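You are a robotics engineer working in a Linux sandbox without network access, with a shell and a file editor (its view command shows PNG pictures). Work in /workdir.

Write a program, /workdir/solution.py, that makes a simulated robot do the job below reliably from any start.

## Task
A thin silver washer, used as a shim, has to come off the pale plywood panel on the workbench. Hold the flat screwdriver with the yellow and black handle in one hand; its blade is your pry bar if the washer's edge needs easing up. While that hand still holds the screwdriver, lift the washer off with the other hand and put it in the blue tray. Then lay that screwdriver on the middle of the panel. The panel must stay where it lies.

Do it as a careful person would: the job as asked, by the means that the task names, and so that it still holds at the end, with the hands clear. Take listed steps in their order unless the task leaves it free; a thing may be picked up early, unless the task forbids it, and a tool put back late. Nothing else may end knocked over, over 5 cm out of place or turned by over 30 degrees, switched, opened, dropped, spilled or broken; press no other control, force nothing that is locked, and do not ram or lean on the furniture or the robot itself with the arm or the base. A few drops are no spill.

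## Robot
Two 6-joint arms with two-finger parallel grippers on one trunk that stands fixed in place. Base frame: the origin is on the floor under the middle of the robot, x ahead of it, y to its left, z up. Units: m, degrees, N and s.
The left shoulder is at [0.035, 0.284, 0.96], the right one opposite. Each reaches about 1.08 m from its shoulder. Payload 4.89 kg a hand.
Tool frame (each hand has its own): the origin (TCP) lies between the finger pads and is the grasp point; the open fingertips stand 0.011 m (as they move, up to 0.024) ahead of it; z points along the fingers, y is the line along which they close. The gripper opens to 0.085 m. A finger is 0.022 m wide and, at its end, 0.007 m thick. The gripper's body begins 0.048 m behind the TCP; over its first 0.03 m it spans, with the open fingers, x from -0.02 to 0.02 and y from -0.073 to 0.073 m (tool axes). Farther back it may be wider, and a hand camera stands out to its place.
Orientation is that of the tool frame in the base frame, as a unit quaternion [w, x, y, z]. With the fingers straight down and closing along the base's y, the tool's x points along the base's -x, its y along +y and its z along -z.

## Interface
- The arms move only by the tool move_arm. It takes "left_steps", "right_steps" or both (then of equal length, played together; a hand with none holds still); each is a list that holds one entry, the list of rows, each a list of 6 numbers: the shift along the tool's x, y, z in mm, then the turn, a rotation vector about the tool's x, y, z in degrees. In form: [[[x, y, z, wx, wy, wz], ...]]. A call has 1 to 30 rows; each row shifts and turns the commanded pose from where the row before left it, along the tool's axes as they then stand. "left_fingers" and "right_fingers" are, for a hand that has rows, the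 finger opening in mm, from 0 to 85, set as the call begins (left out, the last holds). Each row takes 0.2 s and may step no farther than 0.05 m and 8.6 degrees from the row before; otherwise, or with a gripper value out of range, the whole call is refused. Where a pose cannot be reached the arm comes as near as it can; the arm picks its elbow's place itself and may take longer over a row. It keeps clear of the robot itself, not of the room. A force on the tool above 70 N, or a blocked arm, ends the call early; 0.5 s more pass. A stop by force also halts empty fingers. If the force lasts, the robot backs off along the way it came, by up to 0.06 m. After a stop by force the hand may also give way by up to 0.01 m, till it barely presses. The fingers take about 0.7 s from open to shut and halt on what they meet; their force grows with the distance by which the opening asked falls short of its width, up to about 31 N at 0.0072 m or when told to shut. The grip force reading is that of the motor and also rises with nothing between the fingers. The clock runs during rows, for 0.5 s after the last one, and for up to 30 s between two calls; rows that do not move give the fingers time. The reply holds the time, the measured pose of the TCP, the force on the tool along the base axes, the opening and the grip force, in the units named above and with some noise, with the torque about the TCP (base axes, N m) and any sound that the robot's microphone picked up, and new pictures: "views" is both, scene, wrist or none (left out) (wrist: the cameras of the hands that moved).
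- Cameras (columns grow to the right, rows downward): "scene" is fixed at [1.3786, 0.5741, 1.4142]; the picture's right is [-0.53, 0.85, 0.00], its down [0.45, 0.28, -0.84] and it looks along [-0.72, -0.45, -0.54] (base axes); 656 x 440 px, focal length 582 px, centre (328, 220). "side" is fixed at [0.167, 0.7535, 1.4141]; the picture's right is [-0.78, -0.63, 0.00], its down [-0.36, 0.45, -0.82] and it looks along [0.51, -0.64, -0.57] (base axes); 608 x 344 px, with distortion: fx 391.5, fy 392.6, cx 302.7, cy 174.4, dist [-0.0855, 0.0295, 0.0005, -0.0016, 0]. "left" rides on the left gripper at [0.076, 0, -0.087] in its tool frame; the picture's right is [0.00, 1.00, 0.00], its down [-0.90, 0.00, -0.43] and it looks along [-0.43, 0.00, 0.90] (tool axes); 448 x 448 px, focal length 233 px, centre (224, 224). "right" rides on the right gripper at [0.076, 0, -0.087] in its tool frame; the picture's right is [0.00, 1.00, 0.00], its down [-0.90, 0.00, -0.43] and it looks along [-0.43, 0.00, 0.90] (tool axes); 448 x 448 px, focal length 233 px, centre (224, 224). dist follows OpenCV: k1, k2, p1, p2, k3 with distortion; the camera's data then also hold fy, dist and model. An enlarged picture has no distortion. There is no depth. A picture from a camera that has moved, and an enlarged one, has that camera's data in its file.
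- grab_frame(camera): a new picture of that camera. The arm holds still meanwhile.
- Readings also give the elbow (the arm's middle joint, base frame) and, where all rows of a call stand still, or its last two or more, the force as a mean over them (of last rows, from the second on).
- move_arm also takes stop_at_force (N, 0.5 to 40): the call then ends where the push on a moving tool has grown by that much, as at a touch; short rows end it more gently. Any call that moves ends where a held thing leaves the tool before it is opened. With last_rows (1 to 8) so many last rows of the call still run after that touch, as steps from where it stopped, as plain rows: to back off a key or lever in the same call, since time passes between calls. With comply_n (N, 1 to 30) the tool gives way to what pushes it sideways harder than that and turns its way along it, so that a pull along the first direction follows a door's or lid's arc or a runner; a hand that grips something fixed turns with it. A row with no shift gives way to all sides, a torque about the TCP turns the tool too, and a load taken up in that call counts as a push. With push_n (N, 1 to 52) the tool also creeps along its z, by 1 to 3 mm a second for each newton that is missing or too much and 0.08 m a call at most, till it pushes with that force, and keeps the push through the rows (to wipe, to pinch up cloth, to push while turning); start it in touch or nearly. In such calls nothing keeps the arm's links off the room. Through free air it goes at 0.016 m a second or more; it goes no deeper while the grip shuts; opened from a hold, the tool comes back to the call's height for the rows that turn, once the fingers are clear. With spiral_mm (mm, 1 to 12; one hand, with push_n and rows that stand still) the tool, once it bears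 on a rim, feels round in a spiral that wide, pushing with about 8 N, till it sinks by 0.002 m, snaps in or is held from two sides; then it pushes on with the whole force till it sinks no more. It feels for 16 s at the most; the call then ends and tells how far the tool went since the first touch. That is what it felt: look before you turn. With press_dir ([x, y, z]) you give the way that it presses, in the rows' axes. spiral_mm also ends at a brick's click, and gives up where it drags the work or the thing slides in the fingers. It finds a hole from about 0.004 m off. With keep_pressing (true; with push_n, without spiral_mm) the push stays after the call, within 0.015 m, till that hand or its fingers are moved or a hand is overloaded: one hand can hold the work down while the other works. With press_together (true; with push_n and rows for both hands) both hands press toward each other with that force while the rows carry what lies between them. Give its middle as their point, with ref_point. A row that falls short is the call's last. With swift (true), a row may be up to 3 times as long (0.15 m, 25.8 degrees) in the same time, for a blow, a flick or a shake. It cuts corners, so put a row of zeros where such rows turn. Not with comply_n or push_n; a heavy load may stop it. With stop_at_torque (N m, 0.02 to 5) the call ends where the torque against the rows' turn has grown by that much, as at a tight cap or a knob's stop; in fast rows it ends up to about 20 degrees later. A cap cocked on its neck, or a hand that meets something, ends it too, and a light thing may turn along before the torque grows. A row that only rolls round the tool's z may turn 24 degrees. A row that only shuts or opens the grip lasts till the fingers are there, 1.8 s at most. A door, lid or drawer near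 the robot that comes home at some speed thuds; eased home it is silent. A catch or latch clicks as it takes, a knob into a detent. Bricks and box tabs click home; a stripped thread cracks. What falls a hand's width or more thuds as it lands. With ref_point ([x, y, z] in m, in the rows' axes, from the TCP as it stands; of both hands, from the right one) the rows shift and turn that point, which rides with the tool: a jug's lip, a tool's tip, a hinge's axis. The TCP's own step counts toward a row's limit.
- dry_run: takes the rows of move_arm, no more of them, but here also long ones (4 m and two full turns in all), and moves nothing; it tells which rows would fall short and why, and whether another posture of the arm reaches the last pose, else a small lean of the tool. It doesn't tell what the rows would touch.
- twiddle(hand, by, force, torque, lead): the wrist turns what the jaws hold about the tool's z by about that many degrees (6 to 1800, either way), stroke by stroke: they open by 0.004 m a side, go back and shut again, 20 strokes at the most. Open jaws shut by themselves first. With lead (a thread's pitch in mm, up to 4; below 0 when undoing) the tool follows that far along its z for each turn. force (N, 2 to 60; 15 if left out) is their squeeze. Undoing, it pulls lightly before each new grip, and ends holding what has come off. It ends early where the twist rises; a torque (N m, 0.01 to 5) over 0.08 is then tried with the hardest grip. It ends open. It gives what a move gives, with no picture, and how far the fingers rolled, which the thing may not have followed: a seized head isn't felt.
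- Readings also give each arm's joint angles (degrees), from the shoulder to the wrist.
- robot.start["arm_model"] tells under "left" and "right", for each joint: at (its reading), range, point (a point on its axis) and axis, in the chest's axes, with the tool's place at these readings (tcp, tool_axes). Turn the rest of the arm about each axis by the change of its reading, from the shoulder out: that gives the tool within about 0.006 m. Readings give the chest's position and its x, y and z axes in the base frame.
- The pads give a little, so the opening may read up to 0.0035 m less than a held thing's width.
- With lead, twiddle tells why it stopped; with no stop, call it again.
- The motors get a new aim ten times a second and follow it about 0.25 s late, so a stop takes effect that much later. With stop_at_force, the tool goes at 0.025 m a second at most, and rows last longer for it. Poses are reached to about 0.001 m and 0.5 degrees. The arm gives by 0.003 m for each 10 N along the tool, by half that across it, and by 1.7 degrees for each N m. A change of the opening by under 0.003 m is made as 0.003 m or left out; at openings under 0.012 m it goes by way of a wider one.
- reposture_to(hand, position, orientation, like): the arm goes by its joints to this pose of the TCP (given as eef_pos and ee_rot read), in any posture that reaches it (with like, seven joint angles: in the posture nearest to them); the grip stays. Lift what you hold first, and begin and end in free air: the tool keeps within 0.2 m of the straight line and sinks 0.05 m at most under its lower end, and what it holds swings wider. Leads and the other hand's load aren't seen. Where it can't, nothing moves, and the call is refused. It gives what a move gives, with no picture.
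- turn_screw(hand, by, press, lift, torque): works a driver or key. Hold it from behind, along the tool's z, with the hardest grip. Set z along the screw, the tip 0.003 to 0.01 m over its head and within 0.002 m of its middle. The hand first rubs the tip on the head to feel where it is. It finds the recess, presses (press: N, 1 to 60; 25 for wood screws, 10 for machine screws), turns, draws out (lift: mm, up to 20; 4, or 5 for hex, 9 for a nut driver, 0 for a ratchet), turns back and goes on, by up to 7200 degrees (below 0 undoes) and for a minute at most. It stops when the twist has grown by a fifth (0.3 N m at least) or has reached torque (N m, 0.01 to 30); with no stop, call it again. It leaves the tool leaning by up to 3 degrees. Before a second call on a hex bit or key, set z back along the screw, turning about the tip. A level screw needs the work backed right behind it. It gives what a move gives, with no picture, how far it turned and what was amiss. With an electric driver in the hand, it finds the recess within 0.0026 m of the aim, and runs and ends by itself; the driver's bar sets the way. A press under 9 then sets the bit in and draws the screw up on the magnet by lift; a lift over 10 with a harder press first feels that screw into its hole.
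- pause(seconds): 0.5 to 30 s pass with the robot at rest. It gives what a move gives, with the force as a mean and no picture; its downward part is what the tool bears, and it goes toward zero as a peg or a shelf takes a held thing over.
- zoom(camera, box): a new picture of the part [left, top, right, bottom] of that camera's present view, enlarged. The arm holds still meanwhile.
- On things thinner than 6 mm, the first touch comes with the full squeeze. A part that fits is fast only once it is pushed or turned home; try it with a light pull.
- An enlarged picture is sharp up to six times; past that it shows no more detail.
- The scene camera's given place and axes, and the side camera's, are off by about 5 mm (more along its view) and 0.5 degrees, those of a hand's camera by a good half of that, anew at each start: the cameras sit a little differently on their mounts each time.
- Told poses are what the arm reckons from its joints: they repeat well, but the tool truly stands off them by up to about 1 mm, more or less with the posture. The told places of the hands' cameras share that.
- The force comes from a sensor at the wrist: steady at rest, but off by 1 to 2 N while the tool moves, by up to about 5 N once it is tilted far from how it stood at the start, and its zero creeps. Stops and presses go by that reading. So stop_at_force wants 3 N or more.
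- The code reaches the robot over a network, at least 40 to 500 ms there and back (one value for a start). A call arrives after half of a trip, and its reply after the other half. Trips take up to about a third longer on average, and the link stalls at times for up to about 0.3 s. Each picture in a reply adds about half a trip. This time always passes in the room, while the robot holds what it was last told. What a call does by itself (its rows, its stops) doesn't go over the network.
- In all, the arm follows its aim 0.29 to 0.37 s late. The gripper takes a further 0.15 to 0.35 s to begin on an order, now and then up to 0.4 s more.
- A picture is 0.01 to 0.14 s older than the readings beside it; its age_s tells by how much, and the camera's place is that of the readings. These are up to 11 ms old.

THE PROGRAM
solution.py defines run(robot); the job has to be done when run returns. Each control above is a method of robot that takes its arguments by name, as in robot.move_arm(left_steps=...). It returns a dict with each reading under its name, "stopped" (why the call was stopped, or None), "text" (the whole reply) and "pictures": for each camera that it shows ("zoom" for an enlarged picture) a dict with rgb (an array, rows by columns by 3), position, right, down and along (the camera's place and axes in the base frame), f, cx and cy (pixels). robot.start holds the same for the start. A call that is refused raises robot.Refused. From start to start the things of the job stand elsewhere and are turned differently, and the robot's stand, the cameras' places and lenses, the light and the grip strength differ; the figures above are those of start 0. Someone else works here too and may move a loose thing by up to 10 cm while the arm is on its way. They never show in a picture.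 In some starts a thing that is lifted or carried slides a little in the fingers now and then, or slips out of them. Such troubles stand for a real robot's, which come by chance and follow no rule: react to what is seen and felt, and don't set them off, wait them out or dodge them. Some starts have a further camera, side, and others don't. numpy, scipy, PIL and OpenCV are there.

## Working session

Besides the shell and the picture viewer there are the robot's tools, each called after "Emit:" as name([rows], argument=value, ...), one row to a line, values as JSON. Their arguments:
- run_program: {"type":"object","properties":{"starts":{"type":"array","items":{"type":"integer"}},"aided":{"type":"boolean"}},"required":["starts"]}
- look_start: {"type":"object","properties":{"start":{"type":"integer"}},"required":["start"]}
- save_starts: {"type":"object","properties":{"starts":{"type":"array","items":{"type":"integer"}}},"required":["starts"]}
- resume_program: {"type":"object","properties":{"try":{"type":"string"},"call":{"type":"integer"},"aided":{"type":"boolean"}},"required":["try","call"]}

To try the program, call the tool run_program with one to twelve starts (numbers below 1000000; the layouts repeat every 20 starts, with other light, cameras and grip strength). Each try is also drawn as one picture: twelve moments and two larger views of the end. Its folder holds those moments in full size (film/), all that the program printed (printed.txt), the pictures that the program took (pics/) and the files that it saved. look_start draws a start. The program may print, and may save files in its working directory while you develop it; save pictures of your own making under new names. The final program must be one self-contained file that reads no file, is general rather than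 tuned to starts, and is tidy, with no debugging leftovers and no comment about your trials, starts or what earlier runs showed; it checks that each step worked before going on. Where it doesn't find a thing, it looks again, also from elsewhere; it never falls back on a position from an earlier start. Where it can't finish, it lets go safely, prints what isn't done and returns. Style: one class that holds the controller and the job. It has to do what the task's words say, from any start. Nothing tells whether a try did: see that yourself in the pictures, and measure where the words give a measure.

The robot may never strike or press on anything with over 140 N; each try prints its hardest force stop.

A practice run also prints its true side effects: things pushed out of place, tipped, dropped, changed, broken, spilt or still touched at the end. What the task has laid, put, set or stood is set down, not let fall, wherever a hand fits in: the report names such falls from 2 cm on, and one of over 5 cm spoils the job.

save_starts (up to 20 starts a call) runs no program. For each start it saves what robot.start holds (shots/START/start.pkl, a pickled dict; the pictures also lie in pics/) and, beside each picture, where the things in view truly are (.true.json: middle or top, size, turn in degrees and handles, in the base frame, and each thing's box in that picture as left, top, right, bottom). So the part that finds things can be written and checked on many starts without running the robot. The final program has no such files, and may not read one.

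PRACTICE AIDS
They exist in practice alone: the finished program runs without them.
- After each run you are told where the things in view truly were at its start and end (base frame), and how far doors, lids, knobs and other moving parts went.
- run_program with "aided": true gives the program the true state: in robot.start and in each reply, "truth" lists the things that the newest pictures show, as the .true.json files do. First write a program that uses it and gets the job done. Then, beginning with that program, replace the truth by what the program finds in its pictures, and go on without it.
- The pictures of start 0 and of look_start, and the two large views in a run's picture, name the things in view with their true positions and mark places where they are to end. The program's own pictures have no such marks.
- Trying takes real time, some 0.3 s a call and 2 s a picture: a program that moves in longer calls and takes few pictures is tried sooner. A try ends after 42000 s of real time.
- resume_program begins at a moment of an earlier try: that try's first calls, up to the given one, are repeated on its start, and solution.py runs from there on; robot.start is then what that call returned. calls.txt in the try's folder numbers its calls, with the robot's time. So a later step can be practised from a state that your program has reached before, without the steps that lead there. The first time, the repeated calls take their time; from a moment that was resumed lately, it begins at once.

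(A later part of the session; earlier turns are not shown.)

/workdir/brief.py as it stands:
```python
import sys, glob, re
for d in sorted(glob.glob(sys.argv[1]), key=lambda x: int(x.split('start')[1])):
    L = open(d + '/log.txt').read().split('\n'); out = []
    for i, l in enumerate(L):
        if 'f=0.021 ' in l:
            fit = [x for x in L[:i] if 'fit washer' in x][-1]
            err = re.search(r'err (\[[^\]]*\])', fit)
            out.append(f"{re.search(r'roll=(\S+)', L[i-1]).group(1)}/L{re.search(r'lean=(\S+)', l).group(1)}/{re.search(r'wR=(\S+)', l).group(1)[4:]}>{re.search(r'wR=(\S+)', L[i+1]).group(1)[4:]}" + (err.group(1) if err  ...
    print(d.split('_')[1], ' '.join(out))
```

Emit:
run_program(starts=[28,29,30,31,32,33,34,35,36,37,38,39])

```text
start 28: the program ran to its end; ended at 114 s after 41 calls; force stops 0; side effects: none; picture: runs/021_start28/film.png
truly, at the start (base frame, m): flat screwdriver middle [0.719, 0.395, 0.765], turned 60.0 degrees; washer middle [0.665, -0.143, 0.762], turned -24.0 degrees; parts tray middle [0.607, -0.406, 0.763], turned -10.0 degrees; plywood back blank middle [0.71, -0.065, 0.755], turned 0.0 degrees; spray bottle trigger middle [0.823, -0.4, 0.975], turned to -0.0 degrees (shut 0.0, open 20.0); spray bottle middle [0.86, -0.4, 0.885], turned 0.0 degrees; castor middle [0.861, 0.222, 0.776], turned 80.0 degrees
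truly, at the end (base frame, m): flat screwdriver middle [0.712, -0.07, 0.776], turned -89.0 degrees; washer middle [0.6, -0.404, 0.755], turned -47.0 degrees; parts tray middle [0.607, -0.406, 0.763], turned -10.0 degrees; plywood back blank middle [0.71, -0.065, 0.755], turned 0.0 degrees; spray bottle trigger middle [0.823, -0.4, 0.975], turned to -0.0 degrees (shut 0.0, open 20.0); castor middle [0.861, 0.222, 0.776], turned 80.0 degrees; spares drawer middle [0.735, 0.04, 0.625], slid to 0.0 (shut 0.0, open 0.36); third swivel hood of the base middle [0.887, 0.228, 0.776], turned to -0.0 degrees (shut 0.0, open 360.0); third twin wheel of the base middle [0.906, 0.232, 0.776], turned to 0.0 degrees (shut 0.0, open 360.0); castor middle [0.981, 0.208, 0.776], turned 100.0 degrees; fourth swivel hood of the base middle [1.003, 0.224, 0.776], turned to -0.0 degrees (shut 0.0, open 360.0); spray bottle middle [0.86, -0.4, 0.885], turned 0.0 degrees; fourth twin wheel of the base middle [1.02, 0.234, 0.776], turned to 0.0 degrees (shut 0.0, open 360.0); long screw middle [0.853, 0.348, 0.759], turned 27.0 degrees; long screw middle [0.897, 0.348, 0.759], turned 74.0 degrees
truly, parts that move: spray bottle trigger turns from 0 (shut) to 20 (open) degrees: -0 at the start, -0 to -0 on the way, -0 at the end; third swivel hood of the base turns from 0 (shut) to 360 (open) degrees: -0 at the start, -0 to -0 on the way, -0 at the end; third twin wheel of the base turns from 0 (shut) to 360 (open) degrees: 0 at the start, 0 to 0 on the way, 0 at the end; fourth swivel hood of the base turns from 0 (shut) to 360 (open) degrees: -0 at the start, -0 to -0 on the way, -0 at the end; spares drawer slides from 0 (shut) to 360 (open) mm: 0 at the start, 0 to 0 on the way, 0 at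 the end; fourth twin wheel of the base turns from 0 (shut) to 360 (open) degrees: 0 at the start, 0 to 0 on the way, 0 at the end
Done: find the things
Done: pick up the screwdriver
Done: put the washer in the tray
Done: lay the screwdriver on the middle of the panel
lost 0 0 pinches 1 picks 1

start 29: the program ran to its end; ended at 92 s after 37 calls; force stops 0; side effects: none; picture: runs/021_start29/film.png
truly, at the start (base frame, m): flat screwdriver middle [0.8, 0.608, 0.765], turned -104.0 degrees; washer middle [0.73, -0.107, 0.762], turned 136.0 degrees; parts tray middle [0.73, -0.3, 0.763], turned 90.0 degrees; plywood back blank middle [0.76, 0.035, 0.755], turned 0.0 degrees; spray bottle trigger middle [0.873, -0.3, 0.975], turned to -0.0 degrees (shut 0.0, open 20.0); spray bottle middle [0.91, -0.3, 0.885], turned 0.0 degrees; castor middle [0.911, 0.322, 0.776], turned 80.0 degrees; third swivel hood of the base middle [0.937, 0.328, 0.776], turned to -0.0 degrees (shut 0.0, open 360.0); long screw middle [0.903, 0.448, 0.759], turned 27.0 degrees; third twin wheel of the base middle [0.956, 0.332, 0.776], turned to 0.0 degrees (shut 0.0, open 360.0); long screw middle [0.914, 0.488, 0.759], turned 121.0 degrees
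truly, at the end (base frame, m): flat screwdriver middle [0.758, 0.034, 0.776], turned -90.0 degrees; washer middle [0.722, -0.297, 0.755], turned 111.0 degrees; parts tray middle [0.73, -0.3, 0.763], turned 90.0 degrees; plywood back blank middle [0.76, 0.035, 0.755], turned 0.0 degrees; spray bottle trigger middle [0.873, -0.3, 0.975], turned to -0.0 degrees (shut 0.0, open 20.0); castor middle [0.911, 0.322, 0.776], turned 80.0 degrees; spares drawer middle [0.785, 0.14, 0.625], slid to 0.0 (shut 0.0, open 0.36); third swivel hood of the base middle [0.937, 0.328, 0.776], turned to -0.0 degrees (shut 0.0, open 360.0); third twin wheel of the base middle [0.956, 0.332, 0.776], turned to 0.0 degrees (shut 0.0, open 360.0); castor middle [1.031, 0.308, 0.776], turned 100.0 degrees; fourth swivel hood of the base middle [1.053, 0.324, 0.776], turned to -0.0 degrees (shut 0.0, open 360.0); spray bottle middle [0.91, -0.3, 0.885], turned 0.0 degrees; long screw middle [0.903, 0.448, 0.759], turned 27.0 degrees; fourth twin wheel of the base middle [1.07, 0.334, 0.776], turned to 0.0 degrees (shut 0.0, open 360.0); long screw middle [0.947, 0.448, 0.759], turned 74.0 degrees
truly, parts that move: spray bottle trigger turns from 0 (shut) to 20 (open) degrees: -0 at the start, -0 to -0 on the way, -0 at the end; third swivel hood of the base turns from 0 (shut) to 360 (open) degrees: -0 at the start, -0 to -0 on the way, -0 at the end; third twin wheel of the base turns from 0 (shut) to 360 (open) degrees: 0 at the start, 0 to 0 on the way, 0 at the end; spares drawer slides from 0 (shut) to 360 (open) mm: 0 at the start, 0 to 0 on the way, 0 at the end; fourth swivel hood of the base turns from 0 (shut) to 360 (open) degrees: -0 at the start, -0 to -0 on the way, -0 at the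 end; fourth twin wheel of the base turns from 0 (shut) to 360 (open) degrees: 0 at the start, 0 to 0 on the way, 0 at the end
Done: find the things
Done: pick up the screwdriver
Done: put the washer in the tray
Done: lay the screwdriver on the middle of the panel
lost 0 0 pinches 1 picks 1

start 30: the program ran to its end; ended at 129 s after 49 calls; force stops 0; side effects: none; picture: runs/021_start30/film.png
truly, at the start (base frame, m): flat screwdriver middle [0.8, 0.455, 0.765], turned -64.0 degrees; washer middle [0.753, -0.145, 0.762], turned 140.0 degrees; parts tray middle [0.721, -0.419, 0.763], turned -179.0 degrees; plywood back blank middle [0.81, -0.065, 0.755], turned 0.0 degrees; spray bottle trigger middle [0.923, -0.4, 0.975], turned to -0.0 degrees (shut 0.0, open 20.0); spray bottle middle [0.96, -0.4, 0.885], turned 0.0 degrees
truly, at the end (base frame, m): flat screwdriver middle [0.812, -0.072, 0.776], turned -90.0 degrees; washer middle [0.711, -0.418, 0.755], turned 138.0 degrees; parts tray middle [0.721, -0.419, 0.763], turned -179.0 degrees; plywood back blank middle [0.81, -0.065, 0.755], turned 0.0 degrees; spray bottle trigger middle [0.923, -0.4, 0.975], turned to -0.0 degrees (shut 0.0, open 20.0); castor middle [0.961, 0.222, 0.776], turned 80.0 degrees; spares drawer middle [0.835, 0.04, 0.625], slid to 0.0 (shut 0.0, open 0.36); third swivel hood of the base middle [0.987, 0.228, 0.776], turned to -0.0 degrees (shut 0.0, open 360.0); third twin wheel of the base middle [1.006, 0.232, 0.776], turned to 0.0 degrees (shut 0.0, open 360.0); castor middle [1.081, 0.208, 0.776], turned 100.0 degrees; fourth swivel hood of the base middle [1.103, 0.224, 0.776], turned to -0.0 degrees (shut 0.0, open 360.0); spray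 bottle middle [0.96, -0.4, 0.885], turned 0.0 degrees; fourth twin wheel of the base middle [1.12, 0.234, 0.776], turned to 0.0 degrees (shut 0.0, open 360.0)
truly, parts that move: spray bottle trigger turns from 0 (shut) to 20 (open) degrees: -0 at the start, -0 to -0 on the way, -0 at the end; third swivel hood of the base turns from 0 (shut) to 360 (open) degrees: -0 at the start, -0 to -0 on the way, -0 at the end; third twin wheel of the base turns from 0 (shut) to 360 (open) degrees: 0 at the start, 0 to 0 on the way, 0 at the end; fourth swivel hood of the base turns from 0 (shut) to 360 (open) degrees: -0 at the start, -0 to -0 on the way, -0 at the end; spares drawer slides from 0 (shut) to 360 (open) mm: 0 at the start, 0 to 0 on the way, 0 at the end; fourth twin wheel of the base turns from 0 (shut) to 360 (open) degrees: 0 at the start, 0 to 0 on the way, 0 at the end
Done: find the things
Done: pick up the screwdriver
Done: put the washer in the tray
Done: lay the screwdriver on the middle of the panel
lost 1 0 pinches 2 picks 1

start 31: the program ran to its end; ended at 232 s after 84 calls; force stops 0; side effects: none; picture: runs/021_start31/film.png
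truly, at the start (base frame, m): flat screwdriver middle [0.745, 0.35, 0.765], turned 1.0 degrees; washer middle [0.798, -0.029, 0.762], turned -127.0 degrees; parts tray middle [0.725, -0.416, 0.763], turned 156.0 degrees; plywood back blank middle [0.76, -0.065, 0.755], turned 0.0 degrees; spray bottle trigger middle [0.873, -0.4, 0.975], turned to -0.0 degrees (shut 0.0, open 20.0); spray bottle middle [0.91, -0.4, 0.885], turned 0.0 degrees; castor middle [0.911, 0.222, 0.776], turned 80.0 degrees; long screw middle [0.903, 0.348, 0.759], turned 27.0 degrees; third swivel hood of the base middle [0.937, 0.228, 0.776], turned to -0.0 degrees (shut 0.0, open 360.0); long screw middle [0.914, 0.388, 0.759], turned 121.0 degrees; short screw middle [0.905, 0.43, 0.759], turned -50.0 degrees; third twin wheel of the base middle [0.956, 0.232, 0.776], turned to 0.0 degrees (shut 0.0, open 360.0); parts tray middle [0.925, 0.39, 0.763], turned 90.0 degrees; long screw middle [0.947, 0.348, 0.759], turned 74.0 degrees
truly, at the end (base frame, m): flat screwdriver middle [0.756, -0.071, 0.776], turned -91.0 degrees; washer middle [0.716, -0.413, 0.755], turned -162.0 degrees; parts tray middle [0.725, -0.416, 0.763], turned 156.0 degrees; plywood back blank middle [0.76, -0.065, 0.755], turned 0.0 degrees; spray bottle trigger middle [0.873, -0.4, 0.975], turned to -0.0 degrees (shut 0.0, open 20.0); castor middle [0.911, 0.222, 0.776], turned 80.0 degrees; spares drawer middle [0.785, 0.04, 0.625], slid to 0.0 (shut 0.0, open 0.36); third swivel hood of the base middle [0.937, 0.228, 0.776], turned to -0.0 degrees (shut 0.0, open 360.0); third twin wheel of the base middle [0.956, 0.232, 0.776], turned to 0.0 degrees (shut 0.0, open 360.0); castor middle [1.031, 0.208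, 0.776], turned 100.0 degrees; fourth swivel hood of the base middle [1.053, 0.224, 0.776], turned to -0.0 degrees (shut 0.0, open 360.0); spray bottle middle [0.91, -0.4, 0.885], turned 0.0 degrees; long screw middle [0.903, 0.348, 0.759], turned 27.0 degrees; fourth twin wheel of the base middle [1.07, 0.234, 0.776], turned to 0.0 degrees (shut 0.0, open 360.0); long screw middle [0.947, 0.348, 0.759], turned 74.0 degrees
truly, parts that move: spray bottle trigger turns from 0 (shut) to 20 (open) degrees: -0 at the start, -0 to -0 on the way, -0 at the end; third swivel hood of the base turns from 0 (shut) to 360 (open) degrees: -0 at the start, -0 to -0 on the way, -0 at the end; third twin wheel of the base turns from 0 (shut) to 360 (open) degrees: 0 at the start, 0 to 0 on the way, 0 at the end; tool drawer slides from 0 (shut) to 360 (open) mm: 0 at the start, 0 to 0 on the way, 0 at the end; spares drawer slides from 0 (shut) to 360 (open) mm: 0 at the start, 0 to 0 on the way, 0 at the end; fourth swivel hood of the base turns from 0 (shut) to 360 (open) degrees: -0 at the start, -0 to -0 on the way, -0 at the end; fourth twin wheel of the base turns from 0 (shut) to 360 (open) degrees: 0 at the start, 0 to 0 on the way, 0 at the end
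Done: find the things
Done: pick up the screwdriver
Done: put the washer in the tray
Done: lay the screwdriver on the middle of the panel
lost 2 2 pinches 3 picks 3

start 32: the program ran to its end; ended at 95 s after 37 calls; force stops 0; side effects: none; picture: runs/021_start32/film.png
truly, at the start (base frame, m): flat screwdriver middle [0.685, 0.538, 0.765], turned -130.0 degrees; washer middle [0.834, -0.148, 0.762], turned -17.0 degrees; parts tray middle [0.73, -0.3, 0.763], turned 90.0 degrees; plywood back blank middle [0.76, 0.035, 0.755], turned 0.0 degrees; spray bottle trigger middle [0.873, -0.3, 0.975], turned to -0.0 degrees (shut 0.0, open 20.0); spray bottle middle [0.91, -0.3, 0.885], turned 0.0 degrees; castor middle [0.911, 0.322, 0.776], turned 80.0 degrees; third swivel hood of the base middle [0.937, 0.328, 0.776], turned to -0.0 degrees (shut 0.0, open 360.0)
truly, at the end (base frame, m): flat screwdriver middle [0.76, 0.035, 0.776], turned -90.0 degrees; washer middle [0.723, -0.297, 0.755], turned -38.0 degrees; parts tray middle [0.73, -0.3, 0.763], turned 90.0 degrees; plywood back blank middle [0.76, 0.035, 0.755], turned 0.0 degrees; spray bottle trigger middle [0.873, -0.3, 0.975], turned to -0.0 degrees (shut 0.0, open 20.0); castor middle [0.911, 0.322, 0.776], turned 80.0 degrees; spares drawer middle [0.785, 0.14, 0.625], slid to 0.0 (shut 0.0, open 0.36); third swivel hood of the base middle [0.937, 0.328, 0.776], turned to -0.0 degrees (shut 0.0, open 360.0); third twin wheel of the base middle [0.956, 0.332, 0.776], turned to 0.0 degrees (shut 0.0, open 360.0); castor middle [1.031, 0.308, 0.776], turned 100.0 degrees; fourth swivel hood of the base middle [1.053, 0.324, 0.776], turned to -0.0 degrees (shut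 0.0, open 360.0); spray bottle middle [0.91, -0.3, 0.885], turned 0.0 degrees; fourth twin wheel of the base middle [1.07, 0.334, 0.776], turned to 0.0 degrees (shut 0.0, open 360.0); long screw middle [0.903, 0.448, 0.759], turned 27.0 degrees; long screw middle [0.947, 0.448, 0.759], turned 74.0 degrees
truly, parts that move: spray bottle trigger turns from 0 (shut) to 20 (open) degrees: -0 at the start, -0 to -0 on the way, -0 at the end; third swivel hood of the base turns from 0 (shut) to 360 (open) degrees: -0 at the start, -0 to -0 on the way, -0 at the end; third twin wheel of the base turns from 0 (shut) to 360 (open) degrees: 0 at the start, 0 to 0 on the way, 0 at the end; spares drawer slides from 0 (shut) to 360 (open) mm: 0 at the start, 0 to 0 on the way, 0 at the end; fourth swivel hood of the base turns from 0 (shut) to 360 (open) degrees: -0 at the start, -0 to -0 on the way, -0 at the end; fourth twin wheel of the base turns from 0 (shut) to 360 (open) degrees: 0 at the start, 0 to 0 on the way, 0 at the end
Done: find the things
Done: pick up the screwdriver
Done: put the washer in the tray
Done: lay the screwdriver on the middle of the panel
lost 0 0 pinches 1 picks 1

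start 33: the program ran to its end; ended at 188 s after 70 calls; force stops 0; side effects: none; picture: runs/021_start33/film.png
truly, at the start (base frame, m): flat screwdriver middle [0.61, 0.329, 0.765], turned -56.0 degrees; washer middle [0.607, -0.064, 0.762], turned 25.0 degrees; parts tray middle [0.68, -0.4, 0.763], turned 90.0 degrees; plywood back blank middle [0.71, -0.065, 0.755], turned 0.0 degrees; spray bottle trigger middle [0.823, -0.4, 0.975], turned to -0.0 degrees (shut 0.0, open 20.0); castor middle [0.861, 0.222, 0.776], turned 80.0 degrees; third swivel hood of the base middle [0.887, 0.228, 0.776], turned to -0.0 degrees (shut 0.0, open 360.0); third twin wheel of the base middle [0.906, 0.232, 0.776], turned to 0.0 degrees (shut 0.0, open 360.0); long screw middle [0.853, 0.348, 0.759], turned 27.0 degrees; long screw middle [0.864, 0.388, 0.759], turned 121.0 degrees; long screw middle [0.897, 0.348, 0.759], turned 74.0 degrees; parts tray middle [0.875, 0.39, 0.763], turned 90.0 degrees
truly, at the end (base frame, m): flat screwdriver middle [0.705, -0.062, 0.776], turned -91.0 degrees; washer middle [0.666, -0.394, 0.755], turned -12.0 degrees; parts tray middle [0.68, -0.4, 0.763], turned 90.0 degrees; plywood back blank middle [0.71, -0.065, 0.755], turned 0.0 degrees; spray bottle trigger middle [0.823, -0.4, 0.975], turned to -0.0 degrees (shut 0.0, open 20.0); castor middle [0.861, 0.222, 0.776], turned 80.0 degrees; spares drawer middle [0.735, 0.04, 0.625], slid to 0.0 (shut 0.0, open 0.36); third swivel hood of the base middle [0.887, 0.228, 0.776], turned to -0.0 degrees (shut 0.0, open 360.0); third twin wheel of the base middle [0.906, 0.232, 0.776], turned to 0.0 degrees (shut 0.0, open 360.0); castor middle [0.981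, 0.208, 0.776], turned 100.0 degrees; fourth swivel hood of the base middle [1.003, 0.224, 0.776], turned to -0.0 degrees (shut 0.0, open 360.0); spray bottle middle [0.86, -0.4, 0.885], turned 0.0 degrees; long screw middle [0.853, 0.348, 0.759], turned 27.0 degrees; fourth twin wheel of the base middle [1.02, 0.234, 0.776], turned to 0.0 degrees (shut 0.0, open 360.0); long screw middle [0.897, 0.348, 0.759], turned 74.0 degrees
truly, parts that move: spray bottle trigger turns from 0 (shut) to 20 (open) degrees: -0 at the start, -0 to -0 on the way, -0 at the end; third swivel hood of the base turns from 0 (shut) to 360 (open) degrees: -0 at the start, -0 to -0 on the way, -0 at the end; third twin wheel of the base turns from 0 (shut) to 360 (open) degrees: 0 at the start, 0 to 0 on the way, 0 at the end; tool drawer slides from 0 (shut) to 360 (open) mm: 0 at the start, 0 to 0 on the way, 0 at the end; spares drawer slides from 0 (shut) to 360 (open) mm: 0 at the start, 0 to 0 on the way, 0 at the end; fourth swivel hood of the base turns from 0 (shut) to 360 (open) degrees: -0 at the start, -0 to -0 on the way, -0 at the end; fourth twin wheel of the base turns from 0 (shut) to 360 (open) degrees: 0 at the start, 0 to 0 on the way, 0 at the end
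Done: find the things
Done: pick up the screwdriver
Done: put the washer in the tray
Done: lay the screwdriver on the middle of the panel
lost 0 3 pinches 1 picks 4

start 34: the program ran to its end; ended at 102 s after 37 calls; force stops 0; side effects: none; picture: runs/021_start34/film.png
truly, at the start (base frame, m): flat screwdriver middle [0.655, 0.463, 0.765], turned -106.0 degrees; washer middle [0.592, -0.242, 0.762], turned -128.0 degrees; parts tray middle [0.609, -0.417, 0.763], turned 173.0 degrees; plywood back blank middle [0.71, -0.065, 0.755], turned 0.0 degrees; spray bottle trigger middle [0.823, -0.4, 0.975], turned to -0.0 degrees (shut 0.0, open 20.0); spray bottle middle [0.86, -0.4, 0.885], turned 0.0 degrees; castor middle [0.861, 0.222, 0.776], turned 80.0 degrees; third swivel hood of the base middle [0.887, 0.228, 0.776], turned to -0.0 degrees (shut 0.0, open 360.0); long screw middle [0.853, 0.348, 0.759], turned 27.0 degrees; third twin wheel of the base middle [0.906, 0.232, 0.776], turned to 0.0 degrees (shut 0.0, open 360.0); long screw middle [0.864, 0.388, 0.759], turned 121.0 degrees
truly, at the end (base frame, m): flat screwdriver middle [0.709, -0.07, 0.776], turned -90.0 degrees; washer middle [0.6, -0.413, 0.755], turned -147.0 degrees; parts tray middle [0.609, -0.417, 0.763], turned 173.0 degrees; plywood back blank middle [0.71, -0.065, 0.755], turned 0.0 degrees; spray bottle trigger middle [0.823, -0.4, 0.975], turned to -0.0 degrees (shut 0.0, open 20.0); castor middle [0.861, 0.222, 0.776], turned 80.0 degrees; spares drawer middle [0.735, 0.04, 0.625], slid to 0.0 (shut 0.0, open 0.36); third swivel hood of the base middle [0.887, 0.228, 0.776], turned to -0.0 degrees (shut 0.0, open 360.0); third twin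 wheel of the base middle [0.906, 0.232, 0.776], turned to 0.0 degrees (shut 0.0, open 360.0); castor middle [0.981, 0.208, 0.776], turned 100.0 degrees; fourth swivel hood of the base middle [1.003, 0.224, 0.776], turned to -0.0 degrees (shut 0.0, open 360.0); spray bottle middle [0.86, -0.4, 0.885], turned 0.0 degrees; fourth twin wheel of the base middle [1.02, 0.234, 0.776], turned to 0.0 degrees (shut 0.0, open 360.0); long screw middle [0.853, 0.348, 0.759], turned 27.0 degrees; long screw middle [0.897, 0.348, 0.759], turned 74.0 degrees
truly, parts that move: spray bottle trigger turns from 0 (shut) to 20 (open) degrees: -0 at the start, -0 to -0 on the way, -0 at the end; third swivel hood of the base turns from 0 (shut) to 360 (open) degrees: -0 at the start, -0 to -0 on the way, -0 at the end; third twin wheel of the base turns from 0 (shut) to 360 (open) degrees: 0 at the start, 0 to 0 on the way, 0 at the end; spares drawer slides from 0 (shut) to 360 (open) mm: 0 at the start, 0 to 0 on the way, 0 at the end; fourth swivel hood of the base turns from 0 (shut) to 360 (open) degrees: -0 at the start, -0 to -0 on the way, -0 at the end; fourth twin wheel of the base turns from 0 (shut) to 360 (open) degrees: 0 at the start, 0 to 0 on the way, 0 at the end
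Done: find the things
Done: pick up the screwdriver
Done: put the washer in the tray
Done: lay the screwdriver on the middle of the panel
lost 0 0 pinches 1 picks 1

start 35: the program ran to its end; ended at 105 s after 37 calls; force stops 0; side effects: none; picture: runs/021_start35/film.png
truly, at the start (base frame, m): flat screwdriver middle [0.688, 0.464, 0.765], turned -42.0 degrees; washer middle [0.718, -0.097, 0.762], turned -146.0 degrees; parts tray middle [0.73, -0.35, 0.763], turned 90.0 degrees; plywood back blank middle [0.76, -0.015, 0.755], turned 0.0 degrees; spray bottle trigger middle [0.873, -0.35, 0.975], turned to -0.0 degrees (shut 0.0, open 20.0); castor middle [0.911, 0.272, 0.776], turned 80.0 degrees; long screw middle [0.903, 0.398, 0.759], turned 27.0 degrees; third swivel hood of the base middle [0.937, 0.278, 0.776], turned to -0.0 degrees (shut 0.0, open 360.0); long screw middle [0.914, 0.438, 0.759], turned 121.0 degrees; third twin wheel of the base middle [0.956, 0.282, 0.776], turned to 0.0 degrees (shut 0.0, open 360.0)
truly, at the end (base frame, m): flat screwdriver middle [0.759, -0.021, 0.776], turned -90.0 degrees; washer middle [0.72, -0.347, 0.755], turned -169.0 degrees; parts tray middle [0.73, -0.35, 0.763], turned 90.0 degrees; plywood back blank middle [0.76, -0.015, 0.755], turned 0.0 degrees; spray bottle trigger middle [0.873, -0.35, 0.975], turned to -0.0 degrees (shut 0.0, open 20.0); castor middle [0.911, 0.272, 0.776], turned 80.0 degrees; spares drawer middle [0.785, 0.09, 0.625], slid to 0.0 (shut 0.0, open 0.36); third swivel hood of the base middle [0.937, 0.278, 0.776], turned to -0.0 degrees (shut 0.0, open 360.0); third twin wheel of the base middle [0.956, 0.282, 0.776], turned to 0.0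 degrees (shut 0.0, open 360.0); castor middle [1.031, 0.258, 0.776], turned 100.0 degrees; fourth swivel hood of the base middle [1.053, 0.274, 0.776], turned to -0.0 degrees (shut 0.0, open 360.0); spray bottle middle [0.91, -0.35, 0.885], turned 0.0 degrees; long screw middle [0.903, 0.398, 0.759], turned 27.0 degrees; fourth twin wheel of the base middle [1.07, 0.284, 0.776], turned to 0.0 degrees (shut 0.0, open 360.0); long screw middle [0.947, 0.398, 0.759], turned 74.0 degrees
truly, parts that move: spray bottle trigger turns from 0 (shut) to 20 (open) degrees: -0 at the start, -0 to -0 on the way, -0 at the end; third swivel hood of the base turns from 0 (shut) to 360 (open) degrees: -0 at the start, -0 to -0 on the way, -0 at the end; third twin wheel of the base turns from 0 (shut) to 360 (open) degrees: 0 at the start, 0 to 0 on the way, 0 at the end; tool drawer slides from 0 (shut) to 360 (open) mm: 0 at the start, 0 to 0 on the way, 0 at the end; spares drawer slides from 0 (shut) to 360 (open) mm: 0 at the start, 0 to 0 on the way, 0 at the end; fourth swivel hood of the base turns from 0 (shut) to 360 (open) degrees: -0 at the start, -0 to -0 on the way, -0 at the end; fourth twin wheel of the base turns from 0 (shut) to 360 (open) degrees: 0 at the start, 0 to 0 on the way, 0 at the end
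Done: find the things
Done: pick up the screwdriver
Done: put the washer in the tray
Done: lay the screwdriver on the middle of the panel
lost 0 0 pinches 1 picks 1

start 36: the program ran to its end; ended at 113 s after 41 calls; force stops 0; side effects: none; picture: runs/021_start36/film.png
truly, at the start (base frame, m): flat screwdriver middle [0.765, 0.48, 0.765], turned -86.0 degrees; washer middle [0.709, -0.005, 0.762], turned 129.0 degrees; parts tray middle [0.68, -0.35, 0.763], turned 90.0 degrees; plywood back blank middle [0.71, -0.015, 0.755], turned 0.0 degrees; spray bottle trigger middle [0.823, -0.35, 0.975], turned to -0.0 degrees (shut 0.0, open 20.0); spray bottle middle [0.86, -0.35, 0.885], turned 0.0 degrees; castor middle [0.861, 0.272, 0.776], turned 80.0 degrees; long screw middle [0.853, 0.398, 0.759], turned 27.0 degrees; third swivel hood of the base middle [0.887, 0.278, 0.776], turned to -0.0 degrees (shut 0.0, open 360.0); long screw middle [0.864, 0.438, 0.759], turned 121.0 degrees; short screw middle [0.855, 0.48, 0.759], turned -50.0 degrees; third twin wheel of the base middle [0.906, 0.282, 0.776], turned to 0.0 degrees (shut 0.0, open 360.0); parts tray middle [0.875, 0.44, 0.763], turned 90.0 degrees; long screw middle [0.897, 0.398, 0.759], turned 74.0 degrees; long screw middle [0.9, 0.444, 0.759], turned 168.0 degrees; short screw middle [0.889, 0.477, 0.759], turned -3.0 degrees
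truly, at the end (base frame, m): flat screwdriver middle [0.709, -0.023, 0.776], turned -90.0 degrees; washer middle [0.673, -0.346, 0.755], turned 94.0 degrees; parts tray middle [0.68, -0.35, 0.763], turned 90.0 degrees; plywood back blank middle [0.71, -0.015, 0.755], turned 0.0 degrees; spray bottle trigger middle [0.823, -0.35, 0.975], turned to -0.0 degrees (shut 0.0, open 20.0); castor middle [0.861, 0.272, 0.776], turned 80.0 degrees; spares drawer middle [0.735, 0.09, 0.625], slid to 0.0 (shut 0.0, open 0.36); third swivel hood of the base middle [0.887, 0.278, 0.776], turned to -0.0 degrees (shut 0.0, open 360.0); third twin wheel of the base middle [0.906, 0.282, 0.776], turned to 0.0 degrees (shut 0.0, open 360.0); castor middle [0.981, 0.258, 0.776], turned 100.0 degrees; fourth swivel hood of the base middle [1.003, 0.274, 0.776], turned to -0.0 degrees (shut 0.0, open 360.0); spray bottle middle [0.86, -0.35, 0.885], turned 0.0 degrees; fourth twin wheel of the base middle [1.02, 0.284, 0.776], turned to 0.0 degrees (shut 0.0, open 360.0); long screw middle [0.853, 0.398, 0.759], turned 27.0 degrees; long screw middle [0.897, 0.398, 0.759], turned 74.0 degrees
truly, parts that move: spray bottle trigger turns from 0 (shut) to 20 (open) degrees: -0 at the start, -0 to -0 on the way, -0 at the end; third swivel hood of the base turns from 0 (shut) to 360 (open) degrees: -0 at the start, -0 to -0 on the way, -0 at the end; third twin wheel of the base turns from 0 (shut) to 360 (open) degrees: 0 at the start, 0 to 0 on the way, 0 at the end; spares drawer slides from 0 (shut) to 360 (open) mm: 0 at the start, 0 to 0 on the way, 0 at the end; fourth swivel hood of the base turns from 0 (shut) to 360 (open) degrees: -0 at the start, -0 to -0 on the way, -0 at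 the end; fourth twin wheel of the base turns from 0 (shut) to 360 (open) degrees: 0 at the start, 0 to 0 on the way, 0 at the end
Done: find the things
Done: pick up the screwdriver
Done: put the washer in the tray
Done: lay the screwdriver on the middle of the panel
lost 0 0 pinches 1 picks 1

start 37: the program ran to its end; ended at 209 s after 83 calls; force stops 0; side effects: none; picture: runs/021_start37/film.png
truly, at the start (base frame, m): flat screwdriver middle [0.704, 0.513, 0.765], turned 18.0 degrees; washer middle [0.638, -0.171, 0.762], turned -31.0 degrees; parts tray middle [0.73, -0.35, 0.763], turned 90.0 degrees; plywood back blank middle [0.76, -0.015, 0.755], turned 0.0 degrees; spray bottle trigger middle [0.873, -0.35, 0.975], turned to -0.0 degrees (shut 0.0, open 20.0); spray bottle middle [0.91, -0.35, 0.885], turned 0.0 degrees; castor middle [0.911, 0.272, 0.776], turned 80.0 degrees
truly, at the end (base frame, m): flat screwdriver middle [0.756, -0.019, 0.776], turned -91.0 degrees; washer middle [0.72, -0.346, 0.755], turned -48.0 degrees; parts tray middle [0.73, -0.35, 0.763], turned 90.0 degrees; plywood back blank middle [0.76, -0.015, 0.755], turned 0.0 degrees; spray bottle trigger middle [0.873, -0.35, 0.975], turned to -0.0 degrees (shut 0.0, open 20.0); castor middle [0.911, 0.272, 0.776], turned 80.0 degrees; spares drawer middle [0.785, 0.09, 0.625], slid to 0.0 (shut 0.0, open 0.36); third swivel hood of the base middle [0.937, 0.278, 0.776], turned to -0.0 degrees (shut 0.0, open 360.0); third twin wheel of the base middle [0.956, 0.282, 0.776], turned to 0.0 degrees (shut 0.0, open 360.0); castor middle [1.031, 0.258, 0.776], turned 100.0 degrees; fourth swivel hood of the base middle [1.053, 0.274, 0.776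], turned to -0.0 degrees (shut 0.0, open 360.0); spray bottle middle [0.91, -0.35, 0.885], turned 0.0 degrees; long screw middle [0.903, 0.398, 0.759], turned 27.0 degrees; fourth twin wheel of the base middle [1.07, 0.284, 0.776], turned to 0.0 degrees (shut 0.0, open 360.0); long screw middle [0.947, 0.398, 0.759], turned 74.0 degrees
truly, parts that move: spray bottle trigger turns from 0 (shut) to 20 (open) degrees: -0 at the start, -0 to -0 on the way, -0 at the end; tool drawer slides from 0 (shut) to 360 (open) mm: 0 at the start, 0 to 0 on the way, 0 at the end; third swivel hood of the base turns from 0 (shut) to 360 (open) degrees: -0 at the start, -0 to -0 on the way, -0 at the end; third twin wheel of the base turns from 0 (shut) to 360 (open) degrees: 0 at the start, 0 to 0 on the way, 0 at the end; spares drawer slides from 0 (shut) to 360 (open) mm: 0 at the start, 0 to 0 on the way, 0 at the end; fourth swivel hood of the base turns from 0 (shut) to 360 (open) degrees: -0 at the start, -0 to -0 on the way, -0 at the end; fourth twin wheel of the base turns from 0 (shut) to 360 (open) degrees: 0 at the start, 0 to 0 on the way, 0 at the end
Done: find the things
Done: pick up the screwdriver
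Done: put the washer in the tray
Done: lay the screwdriver on the middle of the panel
lost 0 4 pinches 1 picks 5

start 38: the program ran to its end; ended at 148 s after 59 calls; force stops 0; side effects: none; picture: runs/021_start38/film.png
truly, at the start (base frame, m): flat screwdriver middle [0.704, 0.477, 0.765], turned -67.0 degrees; washer middle [0.732, -0.237, 0.762], turned -8.0 degrees; parts tray middle [0.687, -0.415, 0.763], turned 0.0 degrees; plywood back blank middle [0.76, -0.065, 0.755], turned 0.0 degrees; spray bottle trigger middle [0.873, -0.4, 0.975], turned to -0.0 degrees (shut 0.0, open 20.0); castor middle [0.911, 0.222, 0.776], turned 80.0 degrees; long screw middle [0.903, 0.348, 0.759], turned 27.0 degrees; third swivel hood of the base middle [0.937, 0.228, 0.776], turned to -0.0 degrees (shut 0.0, open 360.0); long screw middle [0.914, 0.388, 0.759], turned 121.0 degrees; third twin wheel of the base middle [0.956, 0.232, 0.776], turned to 0.0 degrees (shut 0.0, open 360.0); parts tray middle [0.925, 0.39, 0.763], turned 90.0 degrees; short screw middle [0.905, 0.43, 0.759], turned -50.0 degrees; long screw middle [0.947, 0.348, 0.759], turned 74.0 degrees; spray bottle middle [0.91, -0.4, 0.885], turned 0.0 degrees; long screw middle [0.95, 0.394, 0.759], turned 168.0 degrees; short screw middle [0.939, 0.427, 0.759], turned -3.0 degrees
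truly, at the end (base frame, m): flat screwdriver middle [0.752, -0.072, 0.776], turned -91.0 degrees; washer middle [0.675, -0.409, 0.755], turned -18.0 degrees; parts tray middle [0.687, -0.415, 0.763], turned 0.0 degrees; plywood back blank middle [0.76, -0.065, 0.755], turned 0.0 degrees; spray bottle trigger middle [0.873, -0.4, 0.975], turned to -0.0 degrees (shut 0.0, open 20.0); castor middle [0.911, 0.222, 0.776], turned 80.0 degrees; spares drawer middle [0.785, 0.04, 0.625], slid to 0.0 (shut 0.0, open 0.36); third swivel hood of the base middle [0.937, 0.228, 0.776], turned to -0.0 degrees (shut 0.0, open 360.0); third twin wheel of the base middle [0.956, 0.232, 0.776], turned to 0.0 degrees (shut 0.0, open 360.0); castor middle [1.031, 0.208, 0.776], turned 100.0 degrees; fourth swivel hood of the base middle [1.053, 0.224, 0.776], turned to -0.0 degrees (shut 0.0, open 360.0); spray bottle middle [0.91, -0.4, 0.885], turned 0.0 degrees; long screw middle [0.903, 0.348, 0.759], turned 27.0 degrees; fourth twin wheel of the base middle [1.07, 0.234, 0.776], turned to 0.0 degrees (shut 0.0, open 360.0); long screw middle [0.947, 0.348, 0.759], turned 74.0 degrees
truly, parts that move: spray bottle trigger turns from 0 (shut) to 20 (open) degrees: -0 at the start, -0 to -0 on the way, -0 at the end; third swivel hood of the base turns from 0 (shut) to 360 (open) degrees: -0 at the start, -0 to -0 on the way, -0 at the end; third twin wheel of the base turns from 0 (shut) to 360 (open) degrees: 0 at the start, 0 to 0 on the way, 0 at the end; tool drawer slides from 0 (shut) to 360 (open) mm: 0 at the start, 0 to 0 on the way, 0 at the end; spares drawer slides from 0 (shut) to 360 (open) mm: 0 at the start, 0 to 0 on the way, 0 at the end; fourth swivel hood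 of the base turns from 0 (shut) to 360 (open) degrees: -0 at the start, -0 to -0 on the way, -0 at the end; fourth twin wheel of the base turns from 0 (shut) to 360 (open) degrees: 0 at the start, 0 to 0 on the way, 0 at the end
Done: find the things
Done: pick up the screwdriver
Done: put the washer in the tray
Done: lay the screwdriver on the middle of the panel
lost 0 1 pinches 2 picks 2

start 39: the program ran to its end; ended at 93 s after 37 calls; force stops 0; side effects: none; picture: runs/021_start39/film.png
truly, at the start (base frame, m): flat screwdriver middle [0.78, 0.597, 0.765], turned -146.0 degrees; washer middle [0.853, -0.019, 0.762], turned -103.0 degrees; parts tray middle [0.756, -0.364, 0.763], turned -160.0 degrees; plywood back blank middle [0.81, -0.015, 0.755], turned 0.0 degrees; castor middle [0.961, 0.272, 0.776], turned 80.0 degrees; spray bottle trigger middle [0.923, -0.35, 0.975], turned to -0.0 degrees (shut 0.0, open 20.0); third swivel hood of the base middle [0.987, 0.278, 0.776], turned to -0.0 degrees (shut 0.0, open 360.0)
truly, at the end (base frame, m): flat screwdriver middle [0.807, -0.013, 0.776], turned -89.0 degrees; washer middle [0.743, -0.358, 0.755], turned -129.0 degrees; parts tray middle [0.756, -0.364, 0.763], turned -160.0 degrees; plywood back blank middle [0.81, -0.015, 0.755], turned 0.0 degrees; castor middle [0.961, 0.272, 0.776], turned 80.0 degrees; spray bottle trigger middle [0.923, -0.35, 0.975], turned to -0.0 degrees (shut 0.0, open 20.0); spares drawer middle [0.835, 0.09, 0.625], slid to 0.0 (shut 0.0, open 0.36); third swivel hood of the base middle [0.987, 0.278, 0.776], turned to -0.0 degrees (shut 0.0, open 360.0); third twin wheel of the base middle [1.006, 0.282, 0.776], turned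 to 0.0 degrees (shut 0.0, open 360.0); castor middle [1.081, 0.258, 0.776], turned 100.0 degrees; fourth swivel hood of the base middle [1.103, 0.274, 0.776], turned to -0.0 degrees (shut 0.0, open 360.0); spray bottle middle [0.96, -0.35, 0.885], turned 0.0 degrees; long screw middle [0.953, 0.398, 0.759], turned 27.0 degrees; fourth twin wheel of the base middle [1.12, 0.284, 0.776], turned to 0.0 degrees (shut 0.0, open 360.0); long screw middle [0.997, 0.398, 0.759], turned 74.0 degrees
truly, parts that move: spray bottle trigger turns from 0 (shut) to 20 (open) degrees: -0 at the start, -0 to -0 on the way, -0 at the end; third swivel hood of the base turns from 0 (shut) to 360 (open) degrees: -0 at the start, -0 to -0 on the way, -0 at the end; third twin wheel of the base turns from 0 (shut) to 360 (open) degrees: 0 at the start, 0 to 0 on the way, 0 at the end; spares drawer slides from 0 (shut) to 360 (open) mm: 0 at the start, 0 to 0 on the way, 0 at the end; fourth swivel hood of the base turns from 0 (shut) to 360 (open) degrees: -0 at the start, -0 to -0 on the way, -0 at the end; fourth twin wheel of the base turns from 0 (shut) to 360 (open) degrees: 0 at the start, 0 to 0 on the way, 0 at the end
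Done: find the things
Done: pick up the screwdriver
Done: put the washer in the tray
Done: lay the screwdriver on the middle of the panel
lost 0 0 pinches 1 picks 1
```

```bash
cd /workdir && python brief.py 'runs/021_*'; for s in 31 38; do echo == $s; grep -v "fit \|bench\|look" runs/021_start$s/log.txt | cut -c1-175 | sed -e 's/stopped in row/row/' -e 's/the commanded pose.*//' -e 's/the force on the tool.*/force/' -e 's/ roll=[^ ]*//' -e 's/ F=\[[^]]*\]//' | grep -n -B1 -A1 "left the\|f=0.021 \|f=0.0 " ; done
```

```text
start28 -0.06/L0/38>38
start29 0.06/L0/36>36
start30 0.00/L0/4>4 -0.03/L0/35>35
start31 -0.11/L0/35>35 -0.23/L0/35>35 -0.02/L0/35>35
start32 0.13/L0/36>36
start33 0.14/L0/35>35
start34 -0.07/L0/41>41
start35 -0.09/L0/37>37
start36 -0.07/L0/4>4
start37 0.05/L0/4>4
start38 -0.11/L0/36>09 -0.21/L0/36>36
start39 0.00/L0/36>36
== 31
7-  27.6 left  n= 1 f=None [0.6778, 0.3481, 0.7759] yaw=1 lean=0 wL=0.0504 wR=0.0853   
8:  30.3 left  n= 5 f=0.0 [0.6778, 0.3481, 0.776] yaw=1 lean=0 wL=0.0336 wR=0.0853   
9-  32.2 left  n= 4 f=None [0.6772, 0.3482, 0.8131] yaw=1 lean=0 wL=0.0336 wR=0.0853   
--
15-  52.2 right n=20 f=None [0.7972, -0.0303, 0.7829] yaw=30 lean=0 wL=0.0336 wR=0.0424 TOUCH row 10 (right hand): force
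16:  55.0 right n= 5 f=0.021 [0.7972, -0.0301, 0.7848] yaw=30 lean=0 wL=0.0336 wR=0.0235   
17-  56.9 right n= 4 f=None [0.7971, -0.0303, 0.7912] yaw=30 lean=0 wL=0.0336 wR=0.0235 TOUCH  
18-  59.3 right n= 3 f=None [0.7971, -0.0303, 0.8115] yaw=30 lean=0 wL=0.0336 wR=0.0235   
19:  61.7 right n=16 f=None [0.7535, -0.2253, 0.8113] yaw=15 lean=8 wL=0.0336 wR=0.0208  row 8 (right hand): the held thing left the tool; 
20-  65.8 right n= 5 f=0.0348 [0.7535, -0.2254, 0.8113] yaw=15 lean=8 wL=0.0336 wR=0.0349   
--
26-  80.7 right n=20 f=None [0.7692, -0.1629, 0.783] yaw=20 lean=0 wL=0.0332 wR=0.0424 TOUCH row 10 (right hand): force
27:  83.6 right n= 5 f=0.021 [0.7693, -0.1626, 0.7849] yaw=20 lean=0 wL=0.0332 wR=0.0235   
28-  85.5 right n= 4 f=None [0.7694, -0.1623, 0.7911] yaw=20 lean=0 wL=0.0332 wR=0.0235 TOUCH  
29-  87.2 right n= 3 f=None [0.769, -0.1624, 0.8115] yaw=20 lean=0 wL=0.0332 wR=0.0235   
30:  88.9 right n=11 f=None [0.749, -0.2495, 0.812] yaw=13 lean=8 wL=0.0332 wR=0.0208  row 4 (right hand): the held thing left the tool; t
31-  93.3 right n= 5 f=0.0348 [0.749, -0.2496, 0.8122] yaw=13 lean=8 wL=0.0332 wR=0.0349   
--
37- 108.7 right n=20 f=None [0.7634, -0.1853, 0.7829] yaw=20 lean=0 wL=0.0332 wR=0.0424 TOUCH row 10 (right hand): force
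38: 112.3 right n= 5 f=0.021 [0.7636, -0.1852, 0.7847] yaw=20 lean=0 wL=0.0332 wR=0.0235   
39- 114.3 right n= 4 f=None [0.7633, -0.1853, 0.7907] yaw=20 lean=0 wL=0.0332 wR=0.0235 TOUCH  
--
47- 140.4 right n=11 f=None [0.5779, -0.4151, 1.0999] yaw=0 lean=10 wL=0.0332 wR=0.0848   
48: 145.4 left  n=30 f=None [0.7467, 0.1448, 0.814] yaw=-90 lean=0 wL=0.0 wR=0.0848  row 21 (left hand): the held thing left the tool; the
49- 149.4 left  n= 5 f=0.014 [0.7466, 0.1448, 0.8137] yaw=-90 lean=0 wL=0.0141 wR=0.0848   
--
56- 172.7 left  n= 1 f=None [0.7415, 0.1935, 0.7867] yaw=91 lean=0 wL=0.0504 wR=0.0848   
57: 175.4 left  n= 5 f=0.0 [0.7415, 0.1935, 0.787] yaw=91 lean=0 wL=0.0336 wR=0.0848   
58- 177.1 left  n= 3 f=None [0.7413, 0.1935, 0.8121] yaw=91 lean=0 wL=0.0336 wR=0.0848   
59: 181.6 left  n=14 f=None [0.7572, -0.0051, 0.8145] yaw=91 lean=0 wL=0.0 wR=0.0848  row 14 (left hand): the held thing left the tool; t
60- 185.6 left  n= 5 f=0.014 [0.7573, -0.0049, 0.8146] yaw=91 lean=0 wL=0.0141 wR=0.0848   
--
67- 208.7 left  n= 1 f=None [0.7553, 0.0154, 0.787] yaw=-88 lean=0 wL=0.0504 wR=0.0848   
68: 211.5 left  n= 5 f=0.0 [0.7553, 0.0155, 0.7869] yaw=-88 lean=0 wL=0.0336 wR=0.0848   
69- 213.2 left  n= 3 f=None [0.7555, 0.0155, 0.8126] yaw=-88 lean=0 wL=0.0336 wR=0.0848   
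== 38
7-  26.3 left  n= 1 f=None [0.677, 0.5371, 0.7761] yaw=-66 lean=0 wL=0.0505 wR=0.0851   
8:  28.8 left  n= 5 f=0.0 [0.6774, 0.5371, 0.7759] yaw=-66 lean=0 wL=0.0334 wR=0.0851   
9-  30.4 left  n= 4 f=None [0.6774, 0.5372, 0.8131] yaw=-66 lean=0 wL=0.0334 wR=0.0851   
10:  32.3 left  n= 7 f=None [0.7169, 0.4648, 0.8145] yaw=-66 lean=0 wL=0.0 wR=0.0851  row 6 (left hand): the held thing left the tool; th
11-  35.8 left  n= 5 f=0.014 [0.717, 0.4647, 0.8145] yaw=-66 lean=0 wL=0.0141 wR=0.0851   
--
18-  56.1 left  n= 1 f=None [0.6848, 0.509, 0.7762] yaw=-64 lean=0 wL=0.0502 wR=0.0851   
19:  58.6 left  n= 5 f=0.0 [0.6847, 0.5084, 0.7766] yaw=-64 lean=0 wL=0.0334 wR=0.0851   
20-  60.2 left  n= 4 f=None [0.6843, 0.5089, 0.8127] yaw=-64 lean=0 wL=0.0334 wR=0.0851   
--
26-  75.3 right n=20 f=None [0.7292, -0.2375, 0.7827] yaw=15 lean=0 wL=0.0334 wR=0.0422 TOUCH row 10 (right hand): force
27:  78.0 right n= 5 f=0.021 [0.7298, -0.2379, 0.7849] yaw=15 lean=0 wL=0.0334 wR=0.0236   
28-  79.4 right n= 4 f=None [0.7298, -0.2382, 0.7872] yaw=15 lean=0 wL=0.0334 wR=0.0209 TOUCH row 4 (right hand): force
--
35-  97.0 right n=20 f=None [0.7298, -0.2338, 0.7827] yaw=15 lean=0 wL=0.0334 wR=0.0426 TOUCH row 10 (right hand): force
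36:  99.3 right n= 5 f=0.021 [0.7297, -0.2335, 0.7846] yaw=15 lean=0 wL=0.0334 wR=0.0236   
37- 100.9 right n= 4 f=None [0.7297, -0.2333, 0.7909] yaw=15 lean=0 wL=0.0334 wR=0.0236 TOUCH  
```

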